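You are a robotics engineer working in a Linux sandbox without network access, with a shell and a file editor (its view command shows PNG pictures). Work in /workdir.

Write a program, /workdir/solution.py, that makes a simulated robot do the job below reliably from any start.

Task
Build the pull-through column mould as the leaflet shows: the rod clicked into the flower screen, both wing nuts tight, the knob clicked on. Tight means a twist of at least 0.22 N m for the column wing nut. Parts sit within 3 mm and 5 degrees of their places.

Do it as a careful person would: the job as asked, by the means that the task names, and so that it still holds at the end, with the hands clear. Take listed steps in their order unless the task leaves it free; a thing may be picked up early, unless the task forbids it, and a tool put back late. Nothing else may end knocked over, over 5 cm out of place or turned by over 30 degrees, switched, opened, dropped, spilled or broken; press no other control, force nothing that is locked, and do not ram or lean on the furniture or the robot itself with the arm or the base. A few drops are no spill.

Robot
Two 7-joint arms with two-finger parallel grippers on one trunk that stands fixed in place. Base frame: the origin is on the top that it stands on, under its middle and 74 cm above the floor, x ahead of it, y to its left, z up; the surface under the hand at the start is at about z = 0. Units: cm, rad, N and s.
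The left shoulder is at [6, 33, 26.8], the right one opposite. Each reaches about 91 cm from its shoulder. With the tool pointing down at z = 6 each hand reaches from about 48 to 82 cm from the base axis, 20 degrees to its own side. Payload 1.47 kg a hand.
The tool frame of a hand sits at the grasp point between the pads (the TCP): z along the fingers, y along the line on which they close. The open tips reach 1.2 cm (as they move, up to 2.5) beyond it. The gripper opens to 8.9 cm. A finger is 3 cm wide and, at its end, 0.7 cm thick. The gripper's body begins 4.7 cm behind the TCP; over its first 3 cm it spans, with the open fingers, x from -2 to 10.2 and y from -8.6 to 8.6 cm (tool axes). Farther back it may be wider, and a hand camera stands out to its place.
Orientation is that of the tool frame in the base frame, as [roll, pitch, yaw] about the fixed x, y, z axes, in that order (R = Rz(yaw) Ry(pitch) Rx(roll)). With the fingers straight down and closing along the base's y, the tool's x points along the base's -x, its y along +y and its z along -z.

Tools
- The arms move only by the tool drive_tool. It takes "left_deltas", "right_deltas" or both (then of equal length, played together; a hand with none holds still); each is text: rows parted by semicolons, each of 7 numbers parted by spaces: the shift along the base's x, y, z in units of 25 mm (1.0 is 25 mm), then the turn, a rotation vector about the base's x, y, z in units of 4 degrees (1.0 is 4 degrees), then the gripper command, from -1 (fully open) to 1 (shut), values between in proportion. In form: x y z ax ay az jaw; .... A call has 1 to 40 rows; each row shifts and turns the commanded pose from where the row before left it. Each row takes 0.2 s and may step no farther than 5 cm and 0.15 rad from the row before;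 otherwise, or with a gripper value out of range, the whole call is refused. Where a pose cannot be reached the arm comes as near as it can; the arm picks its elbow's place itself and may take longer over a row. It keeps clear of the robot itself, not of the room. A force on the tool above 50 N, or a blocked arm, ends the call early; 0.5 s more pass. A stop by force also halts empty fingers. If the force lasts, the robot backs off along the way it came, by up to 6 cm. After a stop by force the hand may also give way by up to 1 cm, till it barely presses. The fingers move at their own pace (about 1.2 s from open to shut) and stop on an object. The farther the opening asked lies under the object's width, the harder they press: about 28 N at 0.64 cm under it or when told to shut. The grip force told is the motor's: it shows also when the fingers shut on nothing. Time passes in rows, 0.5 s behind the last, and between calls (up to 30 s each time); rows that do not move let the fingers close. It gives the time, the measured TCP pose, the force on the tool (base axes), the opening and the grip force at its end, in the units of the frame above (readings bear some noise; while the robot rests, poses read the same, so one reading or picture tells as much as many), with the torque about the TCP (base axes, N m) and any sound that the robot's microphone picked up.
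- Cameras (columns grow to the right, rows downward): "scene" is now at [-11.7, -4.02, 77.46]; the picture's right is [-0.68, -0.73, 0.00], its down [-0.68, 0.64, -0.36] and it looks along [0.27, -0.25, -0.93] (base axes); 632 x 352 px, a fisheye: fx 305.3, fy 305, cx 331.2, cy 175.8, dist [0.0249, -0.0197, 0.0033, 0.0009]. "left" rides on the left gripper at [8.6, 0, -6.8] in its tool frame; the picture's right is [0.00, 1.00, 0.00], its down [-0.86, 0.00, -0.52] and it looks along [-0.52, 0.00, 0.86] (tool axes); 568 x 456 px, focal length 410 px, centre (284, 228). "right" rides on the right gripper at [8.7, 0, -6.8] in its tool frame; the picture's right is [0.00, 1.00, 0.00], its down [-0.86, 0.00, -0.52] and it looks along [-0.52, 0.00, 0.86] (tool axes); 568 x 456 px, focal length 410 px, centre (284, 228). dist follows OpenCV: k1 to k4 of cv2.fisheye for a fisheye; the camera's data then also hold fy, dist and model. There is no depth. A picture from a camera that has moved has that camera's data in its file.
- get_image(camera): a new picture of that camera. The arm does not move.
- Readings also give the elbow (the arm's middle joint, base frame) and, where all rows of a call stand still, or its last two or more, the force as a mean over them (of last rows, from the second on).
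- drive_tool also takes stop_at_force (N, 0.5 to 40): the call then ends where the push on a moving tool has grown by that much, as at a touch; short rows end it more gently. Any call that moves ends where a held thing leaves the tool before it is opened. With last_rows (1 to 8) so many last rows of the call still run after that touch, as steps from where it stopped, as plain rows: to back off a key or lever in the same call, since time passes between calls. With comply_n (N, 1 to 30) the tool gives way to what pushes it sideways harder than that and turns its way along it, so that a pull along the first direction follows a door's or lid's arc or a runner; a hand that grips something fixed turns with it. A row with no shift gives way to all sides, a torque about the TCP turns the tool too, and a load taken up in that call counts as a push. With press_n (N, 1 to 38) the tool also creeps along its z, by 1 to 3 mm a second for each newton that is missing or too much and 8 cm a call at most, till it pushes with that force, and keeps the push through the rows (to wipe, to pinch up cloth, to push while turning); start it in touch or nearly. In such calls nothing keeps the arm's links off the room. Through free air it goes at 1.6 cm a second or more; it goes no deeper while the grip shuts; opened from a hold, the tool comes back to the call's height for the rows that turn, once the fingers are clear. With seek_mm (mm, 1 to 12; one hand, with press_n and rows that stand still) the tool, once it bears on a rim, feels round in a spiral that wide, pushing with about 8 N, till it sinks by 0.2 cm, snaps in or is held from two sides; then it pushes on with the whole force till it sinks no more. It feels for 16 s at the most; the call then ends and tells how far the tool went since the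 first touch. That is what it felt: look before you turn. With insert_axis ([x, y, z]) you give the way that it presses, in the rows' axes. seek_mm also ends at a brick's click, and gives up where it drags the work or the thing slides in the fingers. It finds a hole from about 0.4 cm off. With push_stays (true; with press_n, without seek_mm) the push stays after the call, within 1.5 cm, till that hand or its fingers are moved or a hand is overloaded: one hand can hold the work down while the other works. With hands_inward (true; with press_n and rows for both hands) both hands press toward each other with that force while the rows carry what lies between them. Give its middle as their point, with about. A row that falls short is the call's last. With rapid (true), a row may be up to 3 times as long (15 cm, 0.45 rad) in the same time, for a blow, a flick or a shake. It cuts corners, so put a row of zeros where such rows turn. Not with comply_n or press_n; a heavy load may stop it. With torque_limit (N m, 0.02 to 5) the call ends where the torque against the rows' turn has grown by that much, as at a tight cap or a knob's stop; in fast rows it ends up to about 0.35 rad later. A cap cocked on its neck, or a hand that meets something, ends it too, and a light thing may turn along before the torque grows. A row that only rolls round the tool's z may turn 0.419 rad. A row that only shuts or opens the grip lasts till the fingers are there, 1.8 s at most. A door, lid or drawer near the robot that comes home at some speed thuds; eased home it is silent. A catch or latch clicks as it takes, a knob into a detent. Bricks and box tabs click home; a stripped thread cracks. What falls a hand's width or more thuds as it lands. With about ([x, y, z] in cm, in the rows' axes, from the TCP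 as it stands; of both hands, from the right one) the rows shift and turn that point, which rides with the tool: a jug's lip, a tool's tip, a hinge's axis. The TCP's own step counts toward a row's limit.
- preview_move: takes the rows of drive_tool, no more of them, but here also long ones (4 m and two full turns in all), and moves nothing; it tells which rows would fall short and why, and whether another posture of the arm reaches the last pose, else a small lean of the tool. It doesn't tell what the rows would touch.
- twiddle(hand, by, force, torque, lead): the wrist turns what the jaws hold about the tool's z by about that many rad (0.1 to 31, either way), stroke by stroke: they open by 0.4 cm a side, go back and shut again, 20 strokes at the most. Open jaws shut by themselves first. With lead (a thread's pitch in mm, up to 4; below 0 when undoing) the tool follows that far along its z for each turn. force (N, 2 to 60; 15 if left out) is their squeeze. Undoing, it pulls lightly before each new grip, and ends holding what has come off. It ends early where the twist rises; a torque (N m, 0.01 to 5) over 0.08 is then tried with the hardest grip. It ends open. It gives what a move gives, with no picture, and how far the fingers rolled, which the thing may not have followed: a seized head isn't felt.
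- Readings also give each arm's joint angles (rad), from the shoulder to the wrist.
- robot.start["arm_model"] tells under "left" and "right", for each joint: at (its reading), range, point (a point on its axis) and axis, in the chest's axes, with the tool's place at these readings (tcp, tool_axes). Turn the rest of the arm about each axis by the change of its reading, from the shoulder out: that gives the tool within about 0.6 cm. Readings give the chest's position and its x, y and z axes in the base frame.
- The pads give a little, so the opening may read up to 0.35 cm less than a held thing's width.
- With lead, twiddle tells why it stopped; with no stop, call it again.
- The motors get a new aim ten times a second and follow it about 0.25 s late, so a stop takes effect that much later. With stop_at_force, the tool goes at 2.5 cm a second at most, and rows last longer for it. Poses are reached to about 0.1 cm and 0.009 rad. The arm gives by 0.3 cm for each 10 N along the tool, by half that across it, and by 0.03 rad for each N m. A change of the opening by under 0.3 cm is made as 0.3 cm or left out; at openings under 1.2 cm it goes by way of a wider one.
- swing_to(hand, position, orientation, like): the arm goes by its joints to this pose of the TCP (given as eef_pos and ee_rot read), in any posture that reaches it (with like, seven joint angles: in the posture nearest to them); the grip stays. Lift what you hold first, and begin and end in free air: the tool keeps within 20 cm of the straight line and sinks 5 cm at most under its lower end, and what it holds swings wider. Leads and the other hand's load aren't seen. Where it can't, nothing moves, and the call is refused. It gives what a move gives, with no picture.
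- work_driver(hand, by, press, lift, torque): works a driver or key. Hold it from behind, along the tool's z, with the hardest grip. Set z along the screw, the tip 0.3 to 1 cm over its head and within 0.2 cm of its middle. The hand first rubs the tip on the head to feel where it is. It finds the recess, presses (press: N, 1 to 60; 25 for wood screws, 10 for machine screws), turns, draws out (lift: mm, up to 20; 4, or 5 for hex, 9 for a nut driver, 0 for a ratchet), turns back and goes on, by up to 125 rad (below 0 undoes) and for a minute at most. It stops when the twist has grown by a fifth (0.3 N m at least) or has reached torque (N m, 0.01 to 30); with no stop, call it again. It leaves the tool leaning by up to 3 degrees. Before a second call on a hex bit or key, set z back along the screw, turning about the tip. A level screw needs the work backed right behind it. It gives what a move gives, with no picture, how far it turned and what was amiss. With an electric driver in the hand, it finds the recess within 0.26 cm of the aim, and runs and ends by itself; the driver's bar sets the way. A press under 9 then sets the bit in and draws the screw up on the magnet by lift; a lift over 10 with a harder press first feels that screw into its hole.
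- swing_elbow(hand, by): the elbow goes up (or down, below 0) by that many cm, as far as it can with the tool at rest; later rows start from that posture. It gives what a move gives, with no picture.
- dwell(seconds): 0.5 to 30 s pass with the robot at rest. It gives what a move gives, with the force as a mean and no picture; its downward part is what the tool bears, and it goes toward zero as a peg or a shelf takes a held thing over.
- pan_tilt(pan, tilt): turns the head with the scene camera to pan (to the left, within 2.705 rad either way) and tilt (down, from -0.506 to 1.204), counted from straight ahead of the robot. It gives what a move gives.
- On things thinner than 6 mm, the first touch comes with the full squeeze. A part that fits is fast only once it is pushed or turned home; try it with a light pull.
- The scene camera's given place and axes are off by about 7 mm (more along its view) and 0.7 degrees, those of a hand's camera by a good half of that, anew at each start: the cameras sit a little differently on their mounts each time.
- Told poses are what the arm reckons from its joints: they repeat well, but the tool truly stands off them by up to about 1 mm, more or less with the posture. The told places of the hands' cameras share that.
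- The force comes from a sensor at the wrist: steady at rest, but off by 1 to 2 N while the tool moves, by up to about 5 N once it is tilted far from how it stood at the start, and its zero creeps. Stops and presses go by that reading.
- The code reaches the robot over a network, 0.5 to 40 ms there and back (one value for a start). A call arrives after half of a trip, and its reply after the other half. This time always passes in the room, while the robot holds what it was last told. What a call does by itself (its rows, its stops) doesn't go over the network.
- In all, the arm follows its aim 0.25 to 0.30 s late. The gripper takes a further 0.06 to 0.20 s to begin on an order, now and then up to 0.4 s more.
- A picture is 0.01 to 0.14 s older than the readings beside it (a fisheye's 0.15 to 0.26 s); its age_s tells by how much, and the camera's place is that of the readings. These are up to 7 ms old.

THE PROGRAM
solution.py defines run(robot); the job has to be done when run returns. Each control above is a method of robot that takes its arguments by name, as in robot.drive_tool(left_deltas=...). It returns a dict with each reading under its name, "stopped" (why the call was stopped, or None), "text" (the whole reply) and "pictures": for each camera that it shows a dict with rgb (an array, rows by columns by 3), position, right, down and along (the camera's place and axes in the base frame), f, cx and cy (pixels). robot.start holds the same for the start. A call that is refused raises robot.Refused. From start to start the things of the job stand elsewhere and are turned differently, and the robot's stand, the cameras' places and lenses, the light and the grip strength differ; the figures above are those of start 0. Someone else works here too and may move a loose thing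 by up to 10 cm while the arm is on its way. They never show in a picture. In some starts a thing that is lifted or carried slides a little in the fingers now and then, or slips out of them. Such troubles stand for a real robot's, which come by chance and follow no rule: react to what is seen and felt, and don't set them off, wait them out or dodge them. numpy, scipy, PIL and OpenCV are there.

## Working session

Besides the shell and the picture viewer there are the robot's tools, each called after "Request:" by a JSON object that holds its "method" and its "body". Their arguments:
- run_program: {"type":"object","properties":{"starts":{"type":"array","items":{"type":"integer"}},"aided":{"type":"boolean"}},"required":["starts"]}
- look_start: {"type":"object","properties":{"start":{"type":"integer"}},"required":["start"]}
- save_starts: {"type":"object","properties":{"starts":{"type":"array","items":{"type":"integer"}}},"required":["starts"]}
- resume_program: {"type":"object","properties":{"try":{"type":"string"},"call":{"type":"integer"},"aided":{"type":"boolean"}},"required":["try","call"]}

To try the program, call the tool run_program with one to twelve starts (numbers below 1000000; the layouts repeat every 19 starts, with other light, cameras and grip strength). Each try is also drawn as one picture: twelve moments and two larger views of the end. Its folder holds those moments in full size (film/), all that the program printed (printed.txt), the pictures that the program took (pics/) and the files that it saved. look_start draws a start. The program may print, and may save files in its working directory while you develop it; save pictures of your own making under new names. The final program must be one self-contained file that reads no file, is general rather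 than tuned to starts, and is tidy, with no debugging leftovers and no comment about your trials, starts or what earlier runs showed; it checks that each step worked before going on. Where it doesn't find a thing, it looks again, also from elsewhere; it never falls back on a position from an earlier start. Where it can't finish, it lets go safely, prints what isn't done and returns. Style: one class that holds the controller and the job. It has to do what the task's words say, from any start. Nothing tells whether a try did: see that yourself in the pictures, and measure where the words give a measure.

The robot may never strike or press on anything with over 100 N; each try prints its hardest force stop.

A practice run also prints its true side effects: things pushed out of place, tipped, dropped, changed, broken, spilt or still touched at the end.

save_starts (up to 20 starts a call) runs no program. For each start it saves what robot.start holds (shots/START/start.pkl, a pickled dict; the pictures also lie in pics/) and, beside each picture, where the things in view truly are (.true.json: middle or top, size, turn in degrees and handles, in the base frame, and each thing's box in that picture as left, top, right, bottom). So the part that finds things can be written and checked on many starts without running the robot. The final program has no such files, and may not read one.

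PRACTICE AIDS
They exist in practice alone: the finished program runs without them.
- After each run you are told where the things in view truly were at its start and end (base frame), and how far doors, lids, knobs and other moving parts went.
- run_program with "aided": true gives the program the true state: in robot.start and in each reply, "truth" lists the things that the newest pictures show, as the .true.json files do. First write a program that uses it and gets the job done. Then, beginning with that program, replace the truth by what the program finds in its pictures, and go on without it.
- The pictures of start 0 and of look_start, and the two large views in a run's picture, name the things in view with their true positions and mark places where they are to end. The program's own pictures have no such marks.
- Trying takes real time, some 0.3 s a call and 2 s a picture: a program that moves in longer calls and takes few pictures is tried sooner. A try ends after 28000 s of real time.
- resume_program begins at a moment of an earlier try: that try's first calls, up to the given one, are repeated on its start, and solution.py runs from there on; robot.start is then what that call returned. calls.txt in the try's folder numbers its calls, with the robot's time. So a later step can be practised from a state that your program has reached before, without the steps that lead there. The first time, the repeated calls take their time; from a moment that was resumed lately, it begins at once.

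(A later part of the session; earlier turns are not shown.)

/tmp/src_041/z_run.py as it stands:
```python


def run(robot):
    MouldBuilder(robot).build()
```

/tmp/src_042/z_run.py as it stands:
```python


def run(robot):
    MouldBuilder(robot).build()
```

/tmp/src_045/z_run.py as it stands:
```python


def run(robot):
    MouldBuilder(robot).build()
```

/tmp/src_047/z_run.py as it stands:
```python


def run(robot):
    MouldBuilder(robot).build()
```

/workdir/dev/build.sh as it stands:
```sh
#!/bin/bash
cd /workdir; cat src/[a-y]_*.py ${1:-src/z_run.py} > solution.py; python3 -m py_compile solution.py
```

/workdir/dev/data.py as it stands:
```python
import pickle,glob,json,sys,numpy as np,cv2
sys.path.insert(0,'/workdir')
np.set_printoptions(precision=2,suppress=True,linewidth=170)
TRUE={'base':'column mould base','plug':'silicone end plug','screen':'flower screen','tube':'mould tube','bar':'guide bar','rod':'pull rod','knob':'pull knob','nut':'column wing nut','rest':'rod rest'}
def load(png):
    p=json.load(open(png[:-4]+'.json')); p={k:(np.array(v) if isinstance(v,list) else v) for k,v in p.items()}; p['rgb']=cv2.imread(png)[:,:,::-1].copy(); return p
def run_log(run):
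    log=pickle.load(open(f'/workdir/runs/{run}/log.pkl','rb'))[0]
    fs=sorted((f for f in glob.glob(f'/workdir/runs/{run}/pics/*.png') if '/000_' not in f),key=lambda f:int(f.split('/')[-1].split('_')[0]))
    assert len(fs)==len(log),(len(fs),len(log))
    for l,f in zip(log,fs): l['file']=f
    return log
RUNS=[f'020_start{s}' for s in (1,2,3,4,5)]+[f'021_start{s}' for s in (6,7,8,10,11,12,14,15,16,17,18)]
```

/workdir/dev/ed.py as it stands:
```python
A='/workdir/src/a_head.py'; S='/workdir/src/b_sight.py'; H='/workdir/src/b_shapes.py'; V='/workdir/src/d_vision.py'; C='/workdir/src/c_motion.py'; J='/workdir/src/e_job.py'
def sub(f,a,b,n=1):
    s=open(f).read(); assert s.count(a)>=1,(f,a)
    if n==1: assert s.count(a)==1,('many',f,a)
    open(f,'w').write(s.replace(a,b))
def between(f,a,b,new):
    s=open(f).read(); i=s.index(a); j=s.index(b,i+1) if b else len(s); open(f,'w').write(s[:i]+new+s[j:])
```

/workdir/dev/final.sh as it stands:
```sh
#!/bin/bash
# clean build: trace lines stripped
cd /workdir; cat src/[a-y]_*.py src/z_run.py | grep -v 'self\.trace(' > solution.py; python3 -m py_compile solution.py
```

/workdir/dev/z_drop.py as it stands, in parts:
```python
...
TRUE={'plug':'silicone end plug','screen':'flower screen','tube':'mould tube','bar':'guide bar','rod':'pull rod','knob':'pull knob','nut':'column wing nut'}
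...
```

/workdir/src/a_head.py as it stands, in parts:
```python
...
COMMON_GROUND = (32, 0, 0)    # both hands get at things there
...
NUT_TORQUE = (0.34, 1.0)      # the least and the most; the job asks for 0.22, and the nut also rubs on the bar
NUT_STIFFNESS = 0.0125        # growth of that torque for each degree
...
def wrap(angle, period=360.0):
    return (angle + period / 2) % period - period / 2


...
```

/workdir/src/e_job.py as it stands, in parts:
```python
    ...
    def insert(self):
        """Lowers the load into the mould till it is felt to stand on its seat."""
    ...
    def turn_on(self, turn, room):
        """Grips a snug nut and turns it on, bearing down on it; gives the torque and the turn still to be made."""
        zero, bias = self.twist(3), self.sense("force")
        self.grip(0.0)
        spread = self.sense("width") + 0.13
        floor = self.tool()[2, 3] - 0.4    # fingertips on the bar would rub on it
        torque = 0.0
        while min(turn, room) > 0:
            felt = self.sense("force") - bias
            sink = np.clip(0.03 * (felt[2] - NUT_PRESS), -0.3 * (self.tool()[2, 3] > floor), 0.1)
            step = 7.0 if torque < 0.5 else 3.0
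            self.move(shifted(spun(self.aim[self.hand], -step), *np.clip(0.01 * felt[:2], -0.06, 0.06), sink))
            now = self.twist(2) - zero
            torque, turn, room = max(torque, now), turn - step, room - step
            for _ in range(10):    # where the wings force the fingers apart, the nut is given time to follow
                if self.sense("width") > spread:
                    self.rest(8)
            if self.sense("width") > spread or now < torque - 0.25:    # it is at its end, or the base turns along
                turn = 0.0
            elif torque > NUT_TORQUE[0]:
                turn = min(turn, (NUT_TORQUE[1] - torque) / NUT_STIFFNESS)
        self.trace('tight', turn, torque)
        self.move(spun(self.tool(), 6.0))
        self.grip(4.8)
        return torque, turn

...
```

Request:
{"method": "resume_program", "body": {"try": "047_start139", "call": 312, "aided": true}}

```text
start 139: the program ran to its end; ended at 471 s after 44 calls; force stops 0; side effects: none; picture: runs/051_start139/film.png
truly, at the start (base frame, cm): column mould base middle [26.5, -33.4, 8.5], turned 174.0 degrees; silicone end plug middle [12.1, -16.0, 1.0], turned 86.0 degrees; flower screen middle [33.9, 2.4, 1.1], turned 98.0 degrees; mould tube middle [24.1, 1.6, 6.0], turned -114.0 degrees; pull rod middle [37.2, -6.9, 9.0], turned -126.0 degrees; pull knob middle [39.5, -39.3, 1.4], turned 133.0 degrees; column wing nut middle [37.9, -22.7, 1.0], turned 35.0 degrees; column wing nut middle [26.1, -10.8, 1.0], turned -98.0 degrees; rod rest middle [37.2, -6.9, 1.8], turned -126.0 degrees; letter i block middle [24.8, 11.5, 1.2], turned -90.0 degrees; column mould leaflet middle [58.2, -30.3, 13.3], turned -87.0 degrees; letter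 k block middle [18.3, 11.5, 1.2], turned 90.0 degrees; letter e block middle [24.8, 17.0, 1.2], turned -90.0 degrees; letter o block middle [18.3, 17.0, 1.2], turned -90.0 degrees; soap stamp leaflet middle [51.7, 28.5, 13.3], turned -90.0 degrees
truly, at the end (base frame, cm): column mould base middle [26.5, -33.8, 8.5], turned 169.0 degrees; silicone end plug middle [26.5, -33.8, 2.4], turned 91.0 degrees; flower screen middle [26.5, -33.8, 4.2], turned 12.0 degrees; mould tube middle [26.6, -33.8, 7.8], turned -92.0 degrees; guide bar middle [26.4, -33.8, 14.4], turned 169.0 degrees; pull rod middle [26.5, -33.8, 12.3], turned -178.0 degrees; column wing nut middle [37.9, -22.7, 1.0], turned 35.0 degrees; column wing nut middle [20.6, -32.7, 16.0], turned 93.0 degrees; rod rest middle [37.2, -6.9, 1.8], turned -126.0 degrees; column mould leaflet middle [58.2, -30.3, 13.3], turned -87.0 degrees; blender stand base middle [31.8, 89.8, 1.5], turned -90.0 degrees; stand blender shaft middle [21.8, 110.0, 9.0], turned -90.0 degrees
(np.float64(0.8016666666666666), 0.0)
148 nut -8 base 174 [ 0.18 -0.06 -0.01] [3. 3. 1.] 1.57 27.6 [ 20.49 -32.81  18.21]
142 nut -14 base 174 [0.16 0.01 0.06] [-0.  4.  7.] 1.57 27.5 [ 20.49 -32.8   18.2 ]
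134 nut -20 base 174 [ 0.04 -0.01  0.1 ] [-3. -0. 11.] 1.57 28.2 [ 20.5  -32.79  18.18]
127 nut -27 base 174 [0.03 0.03 0.12] [-4. -0. 15.] 1.57 28.1 [ 20.5  -32.79  18.16]
121 nut -34 base 174 [ 0.08 -0.06  0.14] [-2.  1. 14.] 1.57 28.2 [ 20.48 -32.79  18.12]
114 nut -40 base 174 [ 0.06 -0.12  0.13] [-4. -1. 11.] 1.57 27.9 [ 20.5  -32.79  18.05]
107 nut -47 base 174 [ 0.04 -0.17  0.17] [ 0.  1. 10.] 1.57 27.9 [ 20.47 -32.81  17.97]
100 nut -53 base 174 [ 0.05 -0.12  0.19] [ 1.  1. 12.] 1.57 28.2 [ 20.48 -32.78  17.88]
93 nut -60 base 174 [-0.01 -0.05  0.2 ] [-1. -2. 13.] 1.57 27.5 [ 20.49 -32.76  17.76]
86 nut -67 base 174 [ 0.07 -0.02  0.25] [ 0.  2. 10.] 1.57 28.6 [ 20.49 -32.74  17.63]
79 nut -74 base 174 [ 0.   -0.18  0.26] [ 3.  0. 10.] 1.57 27.9 [ 20.47 -32.74  17.58]
73 nut -76 base 172 [0.04 0.12 0.78] [ 1.  2. 10.] 1.67 27.5 [ 20.51 -32.69  17.57]
70 nut -77 base 169 [-0.03  0.    0.55] [ 4. -1.  9.] 1.65 27.3 [ 20.6  -32.68  17.54]
```

```bash
cd /workdir && dev/build.sh dev/z_log.py && cat > dev/t61.py <<'EOF'
# torque series of turn_on: hand angle:torque(nut,base)
from v1 import *
for r in sorted(sum([glob.glob(f'/workdir/runs/{p}*') for p in sys.argv[1:]],[])):
    r=r.split('/')[-1]
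    steps=pickle.load(open(f'/workdir/runs/{r}/log.pkl','rb'))[1]
    for e in [i for i,s in enumerate(steps) for t in s.get('trace',[]) if t[0]=='tight']:
        b=max(i for i in range(e) if steps[i]['w']>4); xy=steps[e]['tool'][:2,3]
        B=lambda s:[o for o in s['truth'] if o['name']==TRUE['base']][0]['yaw']
        yaw=lambda s:min((o for o in s['truth'] if o['name']==TRUE['nut']),key=lambda o:np.linalg.norm(o['centre'][:2]-xy))['yaw']-B(s)
        g=[i for i,s in enumerate(steps[:b]) for t in s.get('trace',[]) if t[0]=='gap'][-1]; y0=yaw(steps[g])
        zero=np.mean([s['T'][2] for s in steps[b-2:b+1]]); f0=steps[b]['F'][2]; out=[]
        for i in range(b+2,e-1):
            if not np.allclose(steps[i]['aim'],steps[i-1]['aim']):
                s=steps[i+2]; bb=wrap(B(steps[b])-B(s))
                out.append(f"{wrap(y0-yaw(s)):.0f}:{100*((steps[i+1]['T'][2]+s['T'][2])/2-zero):.0f}"+(f"b{bb:.0f}" if bb>2.5 else ''))
        print(r[-3:],*out,'F%.0f'%(s['F'][2]-f0))
EOF
python3 dev/t61.py 046
```

```text
124 11:6 11:1 11:6 14:9 20:15 27:18 33:26 39:36 46:45 53:55 55:61 58:64 61:64 64:73 66:78 69:75 72:87 74:87 76:93 78:94 79:87b4 F14
124 15:4 15:4 16:12 22:13 28:20 34:36 41:43 47:48 54:64 57:70 60:70 62:70 65:74 68:75 71:90 73:88 75:92 78:97 F14
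125 14:5 14:-1 14:5 18:12 25:16 31:24 38:34 44:49 50:60 53:60 56:56 59:56 61:78 64:71 67:78 70:83 72:90 75:90 77:92 F16
125 14:6 14:-1 14:6 19:12 25:20 31:26 38:34 44:47 51:52 53:61 56:64 59:70 62:72 64:70 67:76 70:85 72:80 74:93 75:64b5 F12
126 11:5 11:3 12:8 19:16 25:21 32:25 38:29 44:43 51:51 54:54 56:57 59:66 62:66 64:76 67:80 70:75 73:85 75:92 77:94 80:95 82:93b3 F13
126 9:4 9:6 12:6 18:12 25:18 31:26 37:32 44:40 50:48 57:57 59:72 62:68 64:60 66:74 69:77 71:78 74:90 77:87 79:96 F14
127 12:6 12:-1 12:3 15:10 21:14 28:27 34:38 40:44 47:53 50:61 52:58 55:64 58:70 61:73 63:80 66:81 69:84 72:90 75:88 76:101 F13
127 9:1 9:-0 10:7 15:12 21:18 28:25 35:35 41:45 47:52 50:57 53:60 56:65 58:65 61:75 64:80 67:80 68:66 70:58b4 70:76b6 71:64b8 71:43b12 F8
128 12:2 13:-0 15:2 19:8 26:10 32:12 39:13 46:16 53:21 60:20 67:24 73:29 75:102 F12
128 11:6 11:-3 11:4 16:12 23:16 29:19 36:30 42:40 49:42 55:54 58:68 60:61 63:68 66:86 68:70 70:92 73:92 76:90 F15
129 17:4 17:-1 17:-1 18:8 24:12 31:15 37:26 43:24 49:36 56:40 61:72 64:74 67:84 69:80 71:90 72:70b4 73:77b6 75:74b7 F9
129 15:7 15:-3 15:5 17:13 23:18 30:26 36:34 42:45 49:52 52:58 54:58 57:65 60:70 63:73 65:76 68:85 70:81 72:96 74:98 77:98 F13
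130 15:4 15:1 15:8 21:21 27:20 33:26 40:32 46:44 52:53 55:66 58:69 60:72 63:76 66:80 69:83 71:88 74:92 75:96 78:98 81:98 F13
130 15:5 15:-4 15:2 15:10 21:16 27:26 34:32 40:44 46:50 49:51 52:54 54:67 57:68 60:71 63:80 65:79 68:84 71:91 72:88 74:86b3 76:96b3 F13
131 15:7 15:1 15:7 20:12 26:17 32:27 38:36 44:52 47:51 50:50 52:55 55:60 58:67 60:66 63:72 65:74 68:77 71:82 73:84 76:87 78:91 F14
131 13:5 13:-0 13:7 18:11 24:18 30:24 37:33 43:39 50:51 52:52 55:58 58:60 60:71 63:70 66:78 68:82 71:92 74:95 76:93 78:94 F12
132 14:4 14:-0 14:8 20:15 26:24 32:32 39:38 45:50 48:55 50:62 53:62 56:65 59:74 61:74 64:77 67:88 70:84 71:92 74:94 75:99 F12
132 15:4 15:-4 15:7 18:14 25:16 31:26 37:43 44:44 50:50 53:58 56:64 59:62 62:70 64:74 67:76 69:81 72:80 72:68b4 73:64b6 75:64b8 F12
133 15:7 15:-1 15:5 20:22 26:19 33:30 39:34 46:45 52:53 55:55 58:60 60:71 63:73 65:79 68:80 71:88 73:91 76:98 78:98 F14
133 15:7 15:2 15:6 18:8 24:18 30:26 37:35 43:42 50:55 52:60 55:61 58:66 60:74 63:76 66:76 68:86 70:88 73:92 76:90 77:94 F14
134 16:4 16:4 17:8 23:15 29:25 35:32 42:40 48:47 54:64 57:66 60:68 63:72 65:78 68:80 71:86 73:90 75:86 77:94 79:92b3 F12
134 15:7 15:-4 15:7 19:14 25:20 31:30 37:40 43:48 49:57 52:59 55:62 57:66 60:70 63:76 66:81 68:78 71:88 74:88 75:90 78:96 80:93 F13
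135 14:6 14:-2 14:8 19:16 25:22 31:31 38:39 44:50 47:50 49:54 52:58 54:66 56:70 59:73 62:78 65:79 67:88 70:88 73:94 75:96 77:94 F12
135 8:-2 8:5 12:9 18:16 24:24 31:32 37:40 43:48 49:64 52:66 54:68 57:68 60:76 63:78 65:81 68:84 71:87 74:92 76:98 F15
```

```bash
cd /workdir && python3 - <<'EOF'
import sys; sys.path.insert(0,'dev')
from ed import *
if 'light +=' not in open(J).read():
    sub(J,'''        torque = 0.0
        while min(turn, room) > 0:''','''        torque = light = 0.0
        while min(turn, room) > 0:''')
    sub(J,'''turn - step, room - step
''','''turn - step, room - step
            light += step * (0.1 < now < NUT_TORQUE[0])
''')
    sub(J,'''            elif torque > NUT_TORQUE[0]:
                turn = min(turn, (NUT_TORQUE[1] - torque) / NUT_STIFFNESS)
''','''            elif torque > NUT_TORQUE[0]:    # a nut that has long run lightly gets this stiff only at its end
                turn = min(turn, (NUT_TORQUE[1] - torque) / NUT_STIFFNESS, 6.0 if light > 45.0 else turn)
''')
EOF
python3 dev/t61.py 042 | cut -c1-190; dev/build.sh dev/z_log.py
```

```text
100 14:0 14:3 15:11 21:16 27:25 34:29 40:38 47:44 53:53 57:55 60:62 64:65 67:80 71:89 74:93 76:98 F13
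100 8:0 8:6 12:10 18:13 24:21 30:29 37:33 44:47 50:57 53:66 57:67 60:77 64:82 68:86 71:89 74:91 76:100 F15
101 1:1 1:5 5:6 11:7 17:14 24:20 30:28 36:34 43:48 49:54 53:62 57:58 60:72 64:78 67:82 69:90 71:89 F12
101 14:6 14:-1 14:2 16:10 22:15 29:25 35:32 41:42 48:52 52:56 55:60 59:69 62:74 66:82 69:84 71:88 F13
101 71:9 71:-0 71:2 71:28 72:86 74:88 F12
101 74:9 74:-0 74:-2 74:17 75:81 75:86b3 F12
102 14:-3 15:1 17:9 23:11 30:15 37:21 43:26 50:29 56:45 62:57 66:59 70:65 74:69 77:75 81:79 84:85 85:73b4 86:82b7 F12
102 10:4 10:2 11:8 17:18 24:24 30:32 36:39 42:46 48:62 52:67 55:68 59:76 63:77 66:84 69:82 71:92 74:94 F12
103 8:5 8:-0 9:9 16:11 22:19 28:30 34:38 41:46 47:57 50:60 54:68 58:73 61:77 65:82 68:86 72:88 75:84 F12
103 75:11 75:1 75:-2 75:10 76:70 77:96 F13
103 7:1 7:5 10:8 16:11 23:20 29:27 35:34 42:42 48:54 52:56 55:67 58:77 62:74 66:85 69:86 72:92 75:100 F15
104 13:2 13:-0 13:6 19:15 25:23 32:29 38:40 45:48 51:62 55:66 59:66 62:78 66:82 69:89 71:85 72:56b7 F10
104 14:-4 14:4 16:11 23:18 29:23 35:32 42:44 49:52 52:57 56:70 60:67 63:70 67:82 71:86 74:97 76:102 F13
105 20:6 20:1 20:8 25:14 31:24 37:29 44:38 50:45 57:55 61:60 65:68 68:73 72:80 76:82 77:94 79:96 79:28b11 F10
105 13:6 13:1 13:7 17:14 24:18 30:26 37:32 43:43 50:55 53:57 57:61 61:74 64:73 68:86 71:87 75:93 78:98 F14
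106 17:0 18:-4 18:-0 21:8 27:10 34:12 40:14 47:18 54:21 61:23 67:23 74:31 76:77 78:68b4 79:60b8 79:69b11 81:59b14 81:69b17 F13
106 12:4 12:4 13:10 19:18 25:22 31:31 38:37 44:48 51:55 54:68 57:71 61:78 65:80 68:83 70:72b3 73:92b3 F14
107 11:6 11:1 11:8 17:14 23:19 29:29 36:35 42:44 48:53 52:65 56:68 59:72 63:78 66:81 70:90 73:91 75:97 F15
107 14:5 14:-2 14:8 19:12 26:20 32:22 38:35 45:44 51:50 55:67 59:71 63:72 66:78 70:81 73:89 76:95 78:98 F14
108 8:2 8:2 10:9 16:12 23:20 29:24 36:34 42:40 48:48 55:63 58:74 62:80 65:82 69:87 72:92 74:96 F12
108 15:4 15:-2 15:5 20:16 27:19 33:29 40:37 46:48 53:56 56:65 60:67 64:78 68:73 71:92 73:94 F13
109 7:-2 7:6 11:9 17:18 24:20 30:29 37:39 43:43 50:55 53:59 57:68 61:74 64:79 68:84 71:96 74:100 F12
109 12:-4 12:-0 13:6 19:14 25:18 31:26 38:38 44:50 51:55 55:57 58:65 62:68 66:78 69:79 73:87 77:94 F12
110 11:6 11:0 11:4 15:13 21:23 28:29 34:36 40:48 46:58 49:62 53:66 57:67 60:73 62:76 F11
110 62:6 62:-2 62:5 62:39 63:62 F11
110 63:7 63:-2 63:2 63:33 64:55 F11
110 9:6 9:-4 10:6 15:12 21:15 28:24 34:29 40:40 47:52 50:62 54:66 57:68 60:72 61:78 F14
110 60:7 60:-1 60:3 61:34 62:77 F13
110 62:7 62:0 62:3 63:26 64:72 F12
111 13:5 13:1 13:9 19:12 25:23 31:29 37:44 43:50 49:58 53:67 56:69 60:78 64:81 67:82 71:89 74:96 F13
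111 13:2 13:0 13:10 19:11 26:18 32:26 38:38 45:44 51:57 55:60 59:67 62:77 66:82 70:86 73:90 75:54b5 F10
```

```bash
cd /workdir && dev/final.sh && awk 'length>120' solution.py | wc -l && grep -c trace solution.py; rm -rf /tmp/src_052; cp -r src /tmp/src_052; df -h /workdir | tail -1
```

```text
0
0
/dev/vda        252G  6.3G   75G   8% /
```

Request:
{"method": "run_program", "body": {"starts": [148,149,150,151,152,153,154,155,156,157,158,159]}}

```text
start 148: the program ran to its end; ended at 788 s after 595 calls; force stops 0; side effects: none; picture: runs/052_start148/film.png
truly, at the start (base frame, cm): column mould base middle [38.0, -18.7, 8.5], turned -82.0 degrees; silicone end plug middle [23.6, 4.6, 1.0], turned 120.0 degrees; flower screen middle [44.2, 5.2, 1.1], turned -6.0 degrees; mould tube middle [35.0, 2.4, 6.0], turned -127.0 degrees; guide bar middle [23.1, -14.9, 0.6], turned -87.0 degrees; pull rod middle [44.5, -4.2, 9.0], turned -72.0 degrees; pull knob middle [43.1, -48.2, 1.4], turned 60.0 degrees; column wing nut middle [27.3, -40.3, 1.0], turned -161.0 degrees; column wing nut middle [48.0, -32.3, 1.0], turned 96.0 degrees; rod rest middle [44.5, -4.2, 1.8], turned -72.0 degrees; column mould leaflet middle [63.6, -23.0, 13.3], turned -86.0 degrees; soap stamp leaflet middle [56.7, 33.5, 13.3], turned -90.0 degrees; letter e block middle [29.8, 22.0, 1.2], turned -90.0 degrees; letter k block middle [23.3, 16.5, 1.2], turned 90.0 degrees
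truly, at the end (base frame, cm): column mould base middle [37.9, -18.8, 8.5], turned -84.0 degrees; silicone end plug middle [37.9, -18.8, 2.4], turned 141.0 degrees; flower screen middle [37.8, -18.8, 4.2], turned 90.0 degrees; mould tube middle [37.8, -18.8, 7.8], turned -76.0 degrees; guide bar middle [37.9, -18.8, 14.4], turned -84.0 degrees; pull rod middle [37.8, -18.8, 12.3], turned -82.0 degrees; pull knob middle [37.8, -18.8, 20.8], turned 96.0 degrees; column wing nut middle [38.5, -24.8, 16.0], turned 133.0 degrees; column wing nut middle [37.3, -12.8, 16.0], turned 138.0 degrees; column mould leaflet middle [63.6, -23.0, 13.3], turned -86.0 degrees; rod rest middle [44.5, -4.2, 1.8], turned -72.0 degrees; blender stand base middle [36.8, 94.8, 1.5], turned -90.0 degrees
The mould is built.

start 149: the program ran to its end; ended at 888 s after 650 calls; force stops 0; side effects: none; picture: runs/052_start149/film.png
truly, at the start (base frame, cm): column mould base middle [36.1, -9.3, 8.5], turned 2.0 degrees; silicone end plug middle [21.1, -0.6, 1.0], turned -124.0 degrees; flower screen middle [35.3, 4.7, 1.1], turned 48.0 degrees; mould tube middle [42.0, 15.4, 6.0], turned 159.0 degrees; guide bar middle [55.6, -31.4, 0.6], turned 10.0 degrees; pull rod middle [45.7, 2.1, 9.0], turned -100.0 degrees; pull knob middle [43.2, -19.5, 1.4], turned 83.0 degrees; column wing nut middle [18.8, -15.7, 1.0], turned -118.0 degrees; column wing nut middle [30.3, -27.7, 1.0], turned 41.0 degrees; column mould leaflet middle [61.5, -5.2, 13.3], turned -91.0 degrees; rod rest middle [45.7, 2.1, 1.8], turned -100.0 degrees; letter i block middle [29.8, 26.5, 1.2], turned -90.0 degrees; letter k block middle [23.3, 26.5, 1.2], turned 90.0 degrees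; letter e block middle [29.8, 32.0, 1.2], turned -90.0 degrees
truly, at the end (base frame, cm): column mould base middle [36.1, -9.3, 8.5], turned -1.0 degrees; silicone end plug middle [36.1, -9.3, 2.4], turned -155.0 degrees; flower screen middle [36.1, -9.3, 4.2], turned 2.0 degrees; mould tube middle [36.1, -9.3, 7.8], turned 113.0 degrees; guide bar middle [36.2, -9.3, 14.4], turned -1.0 degrees; pull rod middle [36.1, -9.3, 12.3], turned -115.0 degrees; pull knob middle [36.1, -9.3, 20.8], turned 83.0 degrees; column wing nut middle [30.1, -9.2, 16.0], turned -142.0 degrees; column wing nut middle [42.1, -9.4, 16.0], turned 51.0 degrees; column mould leaflet middle [61.5, -5.2, 13.3], turned -91.0 degrees; rod rest middle [45.7, 2.1, 1.8], turned -100.0 degrees
The mould is built.

start 150: the program ran to its end; ended at 856 s after 611 calls; force stops 0; side effects: none; picture: runs/052_start150/film.png
truly, at the start (base frame, cm): column mould base middle [43.8, -33.6, 8.5], turned -79.0 degrees; silicone end plug middle [35.6, 7.2, 1.0], turned 145.0 degrees; flower screen middle [47.8, -3.2, 1.1], turned -160.0 degrees; mould tube middle [28.9, -5.2, 6.0], turned -137.0 degrees; guide bar middle [27.8, -22.2, 0.6], turned 177.0 degrees; pull rod middle [41.4, -12.5, 9.0], turned -80.0 degrees; pull knob middle [14.6, -24.5, 1.4], turned 73.0 degrees; column wing nut middle [31.5, -31.3, 1.0], turned -3.0 degrees; rod rest middle [41.4, -12.5, 1.8], turned -80.0 degrees; column mould leaflet middle [64.2, -20.0, 13.3], turned -90.0 degrees; letter k block middle [23.3, 16.5, 1.2], turned 90.0 degrees; letter e block middle [29.8, 22.0, 1.2], turned -90.0 degrees; letter o block middle [23.3, 22.0, 1.2], turned -90.0 degrees; soap stamp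 leaflet middle [56.7, 33.5, 13.3], turned -90.0 degrees
truly, at the end (base frame, cm): column mould base middle [43.4, -33.8, 8.5], turned -84.0 degrees; silicone end plug middle [43.4, -33.8, 2.4], turned 30.0 degrees; flower screen middle [43.4, -33.7, 4.2], turned 101.0 degrees; mould tube middle [43.4, -33.7, 7.8], turned 109.0 degrees; guide bar middle [43.4, -33.7, 14.4], turned 95.0 degrees; pull rod middle [43.4, -33.7, 12.3], turned -118.0 degrees; pull knob middle [43.4, -33.7, 20.8], turned 34.0 degrees; column wing nut middle [42.8, -27.8, 16.0], turned -68.0 degrees; column wing nut middle [44.0, -39.7, 16.0], turned -98.0 degrees; column mould leaflet middle [64.2, -20.0, 13.3], turned -90.0 degrees; rod rest middle [41.4, -12.5, 1.8], turned -80.0 degrees; holder arm middle [35.3, 73.3, 0.7], turned 180.0 degrees; blender stand base middle [36.8, 94.7, 1.5], turned -90.0 degrees
The mould is built.

start 151: the program ran to its end; ended at 867 s after 628 calls; force stops 0; side effects: none; picture: runs/052_start151/film.png
truly, at the start (base frame, cm): column mould base middle [15.3, 1.2, 8.5], turned 3.0 degrees; silicone end plug middle [16.7, -15.0, 1.0], turned -30.0 degrees; flower screen middle [13.5, 11.3, 1.1], turned 156.0 degrees; mould tube middle [39.4, 6.6, 6.0], turned -106.0 degrees; guide bar middle [35.3, -32.2, 0.6], turned -159.0 degrees; pull rod middle [28.3, -8.8, 9.0], turned -79.0 degrees; pull knob middle [14.7, -24.0, 1.4], turned 90.0 degrees; column wing nut middle [41.5, -21.1, 1.0], turned -48.0 degrees; column mould leaflet middle [57.4, -15.6, 13.3], turned -93.0 degrees; rod rest middle [28.3, -8.8, 1.8], turned -79.0 degrees
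truly, at the end (base frame, cm): column mould base middle [15.3, 0.7, 8.5], turned -4.0 degrees; silicone end plug middle [15.3, 0.7, 2.4], turned -63.0 degrees; flower screen middle [15.3, 0.8, 4.2], turned 175.0 degrees; mould tube middle [15.3, 0.7, 7.8], turned 130.0 degrees; guide bar middle [15.2, 0.8, 14.4], turned -4.0 degrees; pull rod middle [15.3, 0.8, 12.3], turned -97.0 degrees; pull knob middle [15.3, 0.8, 20.8], turned 86.0 degrees; column wing nut middle [21.2, 0.3, 16.0], turned 160.0 degrees; column wing nut middle [9.3, 1.2, 16.0], turned 114.0 degrees; rod rest middle [28.4, -8.8, 1.8], turned -79.0 degrees; letter k block middle [18.3, 26.5, 1.2], turned 90.0 degrees
The mould is built.

start 152: the program ran to its end; ended at 836 s after 608 calls; force stops 0; side effects: none; picture: runs/052_start152/film.png
truly, at the start (base frame, cm): column mould base middle [38.9, -21.7, 8.5], turned -66.0 degrees; silicone end plug middle [14.7, -19.4, 1.0], turned 129.0 degrees; flower screen middle [24.1, -10.0, 1.1], turned 160.0 degrees; mould tube middle [38.2, 9.7, 6.0], turned -138.0 degrees; guide bar middle [39.7, -39.1, 0.6], turned -5.0 degrees; pull rod middle [38.5, -3.7, 9.0], turned -62.0 degrees; pull knob middle [50.2, -24.6, 1.4], turned -151.0 degrees; column wing nut middle [19.4, -32.5, 1.0], turned -132.0 degrees; rod rest middle [38.5, -3.7, 1.8], turned -62.0 degrees; column mould leaflet middle [63.2, -25.3, 13.3], turned -90.0 degrees; letter k block middle [23.3, 16.5, 1.2], turned 90.0 degrees; letter e block middle [29.8, 22.0, 1.2], turned -90.0 degrees
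truly, at the end (base frame, cm): column mould base middle [38.8, -21.7, 8.5], turned -68.0 degrees; silicone end plug middle [38.9, -21.7, 2.4], turned 29.0 degrees; flower screen middle [38.8, -21.7, 4.2], turned 76.0 degrees; mould tube middle [38.9, -21.7, 7.8], turned 124.0 degrees; guide bar middle [38.8, -21.7, 14.4], turned -69.0 degrees; pull knob middle [38.8, -21.7, 20.8], turned 168.0 degrees; column wing nut middle [36.6, -16.2, 16.0], turned 149.0 degrees; column wing nut middle [41.1, -27.3, 16.0], turned 109.0 degrees; column mould leaflet middle [63.2, -25.3, 13.3], turned -90.0 degrees; rod rest middle [38.5, -3.7, 1.8], turned -62.0 degrees; blender stand base middle [36.8, 94.7, 1.5], turned -90.0 degrees
Trying again: the plug slipped out of the fingers.
The mould is built.

start 153: the program ran to its end; ended at 842 s after 640 calls; force stops 0; side effects: none; picture: runs/052_start153/film.png
truly, at the start (base frame, cm): column mould base middle [36.6, -22.1, 8.5], turned -94.0 degrees; silicone end plug middle [12.0, -19.5, 1.0], turned 147.0 degrees; flower screen middle [48.6, -20.4, 1.1], turned -41.0 degrees; mould tube middle [31.7, 10.9, 6.0], turned 99.0 degrees; guide bar middle [47.1, -43.4, 0.6], turned 178.0 degrees; pull rod middle [33.2, -3.1, 9.0], turned -92.0 degrees; pull knob middle [47.6, -13.2, 1.4], turned -4.0 degrees; column mould leaflet middle [65.1, -14.3, 13.3], turned -90.0 degrees; rod rest middle [33.2, -3.1, 1.8], turned -92.0 degrees; letter k block middle [23.3, 16.5, 1.2], turned 90.0 degrees; letter e block middle [29.8, 22.0, 1.2], turned -90.0 degrees; letter o block middle [23.3, 22.0, 1.2], turned -90.0 degrees; soap stamp leaflet middle [56.7, 33.5, 13.3], turned -90.0 degrees
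truly, at the end (base frame, cm): column mould base middle [36.4, -22.2, 8.5], turned -99.0 degrees; silicone end plug middle [36.4, -22.2, 2.4], turned 138.0 degrees; flower screen middle [36.3, -22.2, 4.2], turned -49.0 degrees; mould tube middle [36.4, -22.2, 7.8], turned 61.0 degrees; guide bar middle [36.3, -22.2, 14.4], turned -99.0 degrees; pull rod middle [36.3, -22.2, 12.3], turned -131.0 degrees; pull knob middle [36.3, -22.2, 20.8], turned -28.0 degrees; column wing nut middle [35.5, -28.1, 16.0], turned -58.0 degrees; column wing nut middle [37.3, -16.3, 16.0], turned 123.0 degrees; column mould leaflet middle [65.1, -14.3, 13.3], turned -90.0 degrees; rod rest middle [33.2, -3.1, 1.8], turned -92.0 degrees; blender stand base middle [36.8, 94.8, 1.5], turned -90.0 degrees
Trying again: the tube slipped out of the fingers.
The mould is built.

start 154: the program ran to its end; ended at 722 s after 546 calls; force stops 0; side effects: none; picture: runs/052_start154/film.png
truly, at the start (base frame, cm): column mould base middle [32.0, -8.8, 8.5], turned 126.0 degrees; silicone end plug middle [39.7, 21.3, 1.0], turned 64.0 degrees; flower screen middle [32.3, 5.3, 1.1], turned -157.0 degrees; mould tube middle [30.5, 16.0, 6.0], turned 14.0 degrees; guide bar middle [15.6, -24.4, 0.6], turned -175.0 degrees; pull rod middle [45.2, -3.9, 9.0], turned -100.0 degrees; pull knob middle [36.1, -22.7, 1.4], turned -157.0 degrees; column wing nut middle [46.9, -13.2, 1.0], turned 148.0 degrees; column wing nut middle [14.7, -6.0, 1.0], turned -23.0 degrees; column mould leaflet middle [64.5, -12.1, 13.3], turned -92.0 degrees; rod rest middle [45.2, -3.9, 1.8], turned -100.0 degrees
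truly, at the end (base frame, cm): column mould base middle [31.7, -9.2, 8.5], turned 118.0 degrees; silicone end plug middle [31.7, -9.2, 2.4], turned -28.0 degrees; flower screen middle [31.6, -9.2, 4.2], turned 110.0 degrees; mould tube middle [31.7, -9.2, 7.8], turned 55.0 degrees; guide bar middle [31.7, -9.1, 14.4], turned -61.0 degrees; pull rod middle [31.6, -9.2, 12.3], turned -103.0 degrees; pull knob middle [31.6, -9.2, 20.8], turned -174.0 degrees; column wing nut middle [34.5, -14.4, 16.0], turned -20.0 degrees; column wing nut middle [28.8, -3.9, 16.0], turned -17.0 degrees; rod rest middle [45.1, -3.9, 1.8], turned -100.0 degrees; column mould leaflet middle [64.5, -12.1, 13.3], turned -92.0 degrees
The mould is built.

start 155: the program ran to its end; ended at 833 s after 627 calls; force stops 0; side effects: none; picture: runs/052_start155/film.png
truly, at the start (base frame, cm): column mould base middle [31.8, -7.7, 8.5], turned -12.0 degrees; silicone end plug middle [28.1, 7.3, 1.0], turned 78.0 degrees; flower screen middle [36.9, 3.4, 1.1], turned -78.0 degrees; mould tube middle [32.8, 17.4, 6.0], turned 138.0 degrees; guide bar middle [34.3, -28.2, 0.6], turned 32.0 degrees; pull rod middle [45.9, 2.4, 9.0], turned -100.0 degrees; pull knob middle [45.2, -12.1, 1.4], turned 97.0 degrees; column wing nut middle [43.7, -20.0, 1.0], turned 19.0 degrees; rod rest middle [45.9, 2.4, 1.8], turned -100.0 degrees; column mould leaflet middle [61.3, -7.9, 13.3], turned -89.0 degrees; letter i block middle [29.8, 26.5, 1.2], turned -90.0 degrees; letter e block middle [29.8, 32.0, 1.2], turned -90.0 degrees; letter k block middle [23.3, 26.5, 1.2], turned 90.0 degrees; soap stamp leaflet middle [56.7, 43.5, 13.3], turned -90.0 degrees; letter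 o block middle [23.3, 32.0, 1.2], turned -90.0 degrees
truly, at the end (base frame, cm): column mould base middle [31.9, -8.4, 8.5], turned -21.0 degrees; silicone end plug middle [31.8, -8.4, 2.4], turned -18.0 degrees; flower screen middle [31.8, -8.5, 4.2], turned -121.0 degrees; mould tube middle [31.8, -8.5, 7.8], turned 72.0 degrees; guide bar middle [31.8, -8.4, 14.4], turned -21.0 degrees; pull rod middle [31.8, -8.5, 12.3], turned -105.0 degrees; pull knob middle [31.8, -8.5, 20.8], turned 3.0 degrees; column wing nut middle [37.5, -10.6, 16.0], turned -39.0 degrees; column wing nut middle [26.3, -6.3, 16.0], turned -40.0 degrees; rod rest middle [45.9, 2.4, 1.8], turned -100.0 degrees; column mould leaflet middle [61.3, -7.9, 13.3], turned -89.0 degrees
Trying again: the bar slipped out of the fingers.
The mould is built.

start 156: the program ran to its end; ended at 1575 s after 1208 calls; force stops 0; side effects: none; picture: runs/052_start156/film.png
truly, at the start (base frame, cm): column mould base middle [13.1, -14.5, 8.5], turned 170.0 degrees; silicone end plug middle [32.7, 6.2, 1.0], turned -44.0 degrees; flower screen middle [38.8, -18.8, 1.1], turned -66.0 degrees; mould tube middle [18.0, 12.1, 6.0], turned 114.0 degrees; guide bar middle [37.3, -38.6, 0.6], turned -165.0 degrees; pull rod middle [32.9, -3.1, 9.0], turned -114.0 degrees; column wing nut middle [33.1, -28.3, 1.0], turned 115.0 degrees; column wing nut middle [17.3, -29.9, 1.0], turned 95.0 degrees; rod rest middle [32.9, -3.1, 1.8], turned -114.0 degrees; column mould leaflet middle [58.6, -12.0, 13.3], turned -92.0 degrees; letter k block middle [18.3, 21.5, 1.2], turned 90.0 degrees; letter e block middle [24.8, 27.0, 1.2], turned -90.0 degrees
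truly, at the end (base frame, cm): column mould base middle [13.1, -14.5, 8.5], turned 170.0 degrees; silicone end plug middle [13.1, -14.4, 2.4], turned -84.0 degrees; flower screen middle [11.4, -11.7, 3.7], turned 33.0 degrees; mould tube middle [18.0, 12.1, 6.0], turned 114.0 degrees; guide bar middle [37.3, -38.6, 0.6], turned -165.0 degrees; pull rod middle [33.8, -0.4, 3.2], turned 160.0 degrees; pull knob middle [25.9, -39.3, 1.4], turned -169.0 degrees; column wing nut middle [33.1, -28.3, 1.0], turned 115.0 degrees; column wing nut middle [17.3, -29.9, 1.0], turned 95.0 degrees; rod rest middle [33.2, -3.2, 1.8], turned -114.0 degrees; letter i block middle [24.8, 21.5, 1.2], turned -90.0 degrees
Trying again: the rod is not seen on its seat.
Trying again: the rod is not seen on its seat.
Trying again: the rod is not seen on its seat.
Trying again: the rod is nowhere to be seen.
Trying again: the rod is nowhere to be seen.
Trying again: the rod is nowhere to be seen.
Stopped: the rod is nowhere to be seen. Not done: rod, tube, bar, first nut, second nut, knob.

start 157: the program ran to its end; ended at 811 s after 629 calls; force stops 0; side effects: none; picture: runs/052_start157/film.png
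truly, at the start (base frame, cm): column mould base middle [39.9, -26.8, 8.5], turned 3.0 degrees; silicone end plug middle [22.5, 0.1, 1.0], turned 57.0 degrees; flower screen middle [39.7, -14.7, 1.1], turned 140.0 degrees; mould tube middle [40.8, 9.3, 6.0], turned 36.0 degrees; guide bar middle [17.0, -16.7, 0.6], turned 141.0 degrees; pull rod middle [37.8, -0.5, 9.0], turned -76.0 degrees; pull knob middle [44.0, -37.4, 1.4], turned -139.0 degrees; column wing nut middle [50.3, -11.8, 1.0], turned 150.0 degrees; rod rest middle [37.8, -0.5, 1.8], turned -76.0 degrees; column mould leaflet middle [64.9, -22.1, 13.3], turned -90.0 degrees; letter i block middle [29.8, 21.5, 1.2], turned -90.0 degrees; letter k block middle [23.3, 21.5, 1.2], turned 90.0 degrees
truly, at the end (base frame, cm): column mould base middle [39.9, -26.9, 8.5], turned 1.0 degrees; silicone end plug middle [39.9, -26.9, 2.4], turned 26.0 degrees; flower screen middle [39.9, -26.9, 4.2], turned 132.0 degrees; mould tube middle [39.9, -26.9, 7.8], turned 0.0 degrees; guide bar middle [39.9, -26.8, 14.4], turned -179.0 degrees; pull rod middle [39.9, -26.9, 12.3], turned -106.0 degrees; pull knob middle [39.9, -26.9, 20.8], turned -78.0 degrees; column wing nut middle [45.9, -26.8, 16.0], turned -75.0 degrees; column wing nut middle [33.9, -27.0, 16.0], turned -63.0 degrees; column mould leaflet middle [64.9, -22.1, 13.3], turned -90.0 degrees; holder arm middle [35.3, 78.3, 0.7], turned -180.0 degrees
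Trying again: the tube slipped out of the fingers.
The mould is built.

start 158: the program ran to its end; ended at 772 s after 570 calls; force stops 0; side effects: none; picture: runs/052_start158/film.png
truly, at the start (base frame, cm): column mould base middle [26.5, -33.4, 8.5], turned 174.0 degrees; silicone end plug middle [12.1, -16.0, 1.0], turned 86.0 degrees; flower screen middle [33.9, 2.4, 1.1], turned 98.0 degrees; mould tube middle [24.1, 1.6, 6.0], turned -114.0 degrees; pull rod middle [37.2, -6.9, 9.0], turned -126.0 degrees; pull knob middle [39.5, -39.3, 1.4], turned 133.0 degrees; column wing nut middle [37.9, -22.7, 1.0], turned 35.0 degrees; column wing nut middle [26.1, -10.8, 1.0], turned -98.0 degrees; rod rest middle [37.2, -6.9, 1.8], turned -126.0 degrees; column mould leaflet middle [58.2, -30.3, 13.3], turned -87.0 degrees; letter e block middle [24.8, 17.0, 1.2], turned -90.0 degrees; letter k block middle [18.3, 11.5, 1.2], turned 90.0 degrees; soap stamp leaflet middle [51.7, 28.5, 13.3], turned -90.0 degrees; letter o block middle [18.3, 17.0, 1.2], turned -90.0 degrees
truly, at the end (base frame, cm): column mould base middle [26.5, -34.0, 8.5], turned 163.0 degrees; silicone end plug middle [26.6, -34.0, 2.4], turned 85.0 degrees; flower screen middle [26.5, -34.0, 4.2], turned 66.0 degrees; mould tube middle [26.5, -34.0, 7.8], turned -101.0 degrees; guide bar middle [26.5, -34.0, 14.4], turned 163.0 degrees; pull rod middle [26.5, -34.0, 12.3], turned 173.0 degrees; pull knob middle [26.5, -34.0, 20.8], turned 115.0 degrees; column wing nut middle [32.3, -35.8, 16.0], turned -82.0 degrees; column wing nut middle [20.8, -32.3, 16.0], turned 89.0 degrees; blender stand base middle [31.8, 89.8, 1.5], turned -90.0 degrees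; stand blender shaft middle [21.8, 110.0, 9.0], turned -90.0 degrees; column mould leaflet middle [58.2, -30.3, 13.3], turned -87.0 degrees
The mould is built.

start 159: the program ran to its end; ended at 724 s after 544 calls; force stops 0; side effects: none; picture: runs/052_start159/film.png
truly, at the start (base frame, cm): column mould base middle [40.3, -19.6, 8.5], turned 38.0 degrees; silicone end plug middle [16.4, -7.9, 1.0], turned 84.0 degrees; flower screen middle [43.9, 7.5, 1.1], turned -50.0 degrees; mould tube middle [34.5, -2.4, 6.0], turned -20.0 degrees; pull rod middle [42.6, -5.6, 9.0], turned -91.0 degrees; pull knob middle [34.1, -33.4, 1.4], turned 84.0 degrees; column wing nut middle [45.6, -34.8, 1.0], turned 149.0 degrees; rod rest middle [42.6, -5.6, 1.8], turned -91.0 degrees; column mould leaflet middle [64.3, -17.9, 13.3], turned -90.0 degrees; letter i block middle [29.8, 16.5, 1.2], turned -90.0 degrees; letter e block middle [29.8, 22.0, 1.2], turned -90.0 degrees; letter k block middle [23.3, 16.5, 1.2], turned 90.0 degrees; letter o block middle [23.3, 22.0, 1.2], turned -90.0 degrees; soap stamp leaflet middle [56.7, 33.5, 13.3], turned -90.0 degrees
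truly, at the end (base frame, cm): column mould base middle [40.4, -19.7, 8.5], turned 33.0 degrees; silicone end plug middle [40.4, -19.7, 2.4], turned 72.0 degrees; flower screen middle [40.4, -19.8, 4.2], turned -62.0 degrees; mould tube middle [40.4, -19.7, 7.8], turned -47.0 degrees; guide bar middle [40.4, -19.8, 14.4], turned 34.0 degrees; pull rod middle [40.4, -19.8, 12.3], turned -103.0 degrees; pull knob middle [40.4, -19.8, 20.8], turned 101.0 degrees; column wing nut middle [35.4, -23.0, 16.0], turned 123.0 degrees; column wing nut middle [45.4, -16.4, 16.0], turned 115.0 degrees; column mould leaflet middle [64.3, -17.9, 13.3], turned -90.0 degrees; rod rest middle [42.6, -5.6, 1.8], turned -91.0 degrees; holder arm middle [35.3, 73.3, 0.7], turned 180.0 degrees; blender stand base middle [36.8, 94.7, 1.5], turned -90.0 degrees
The mould is built.
```

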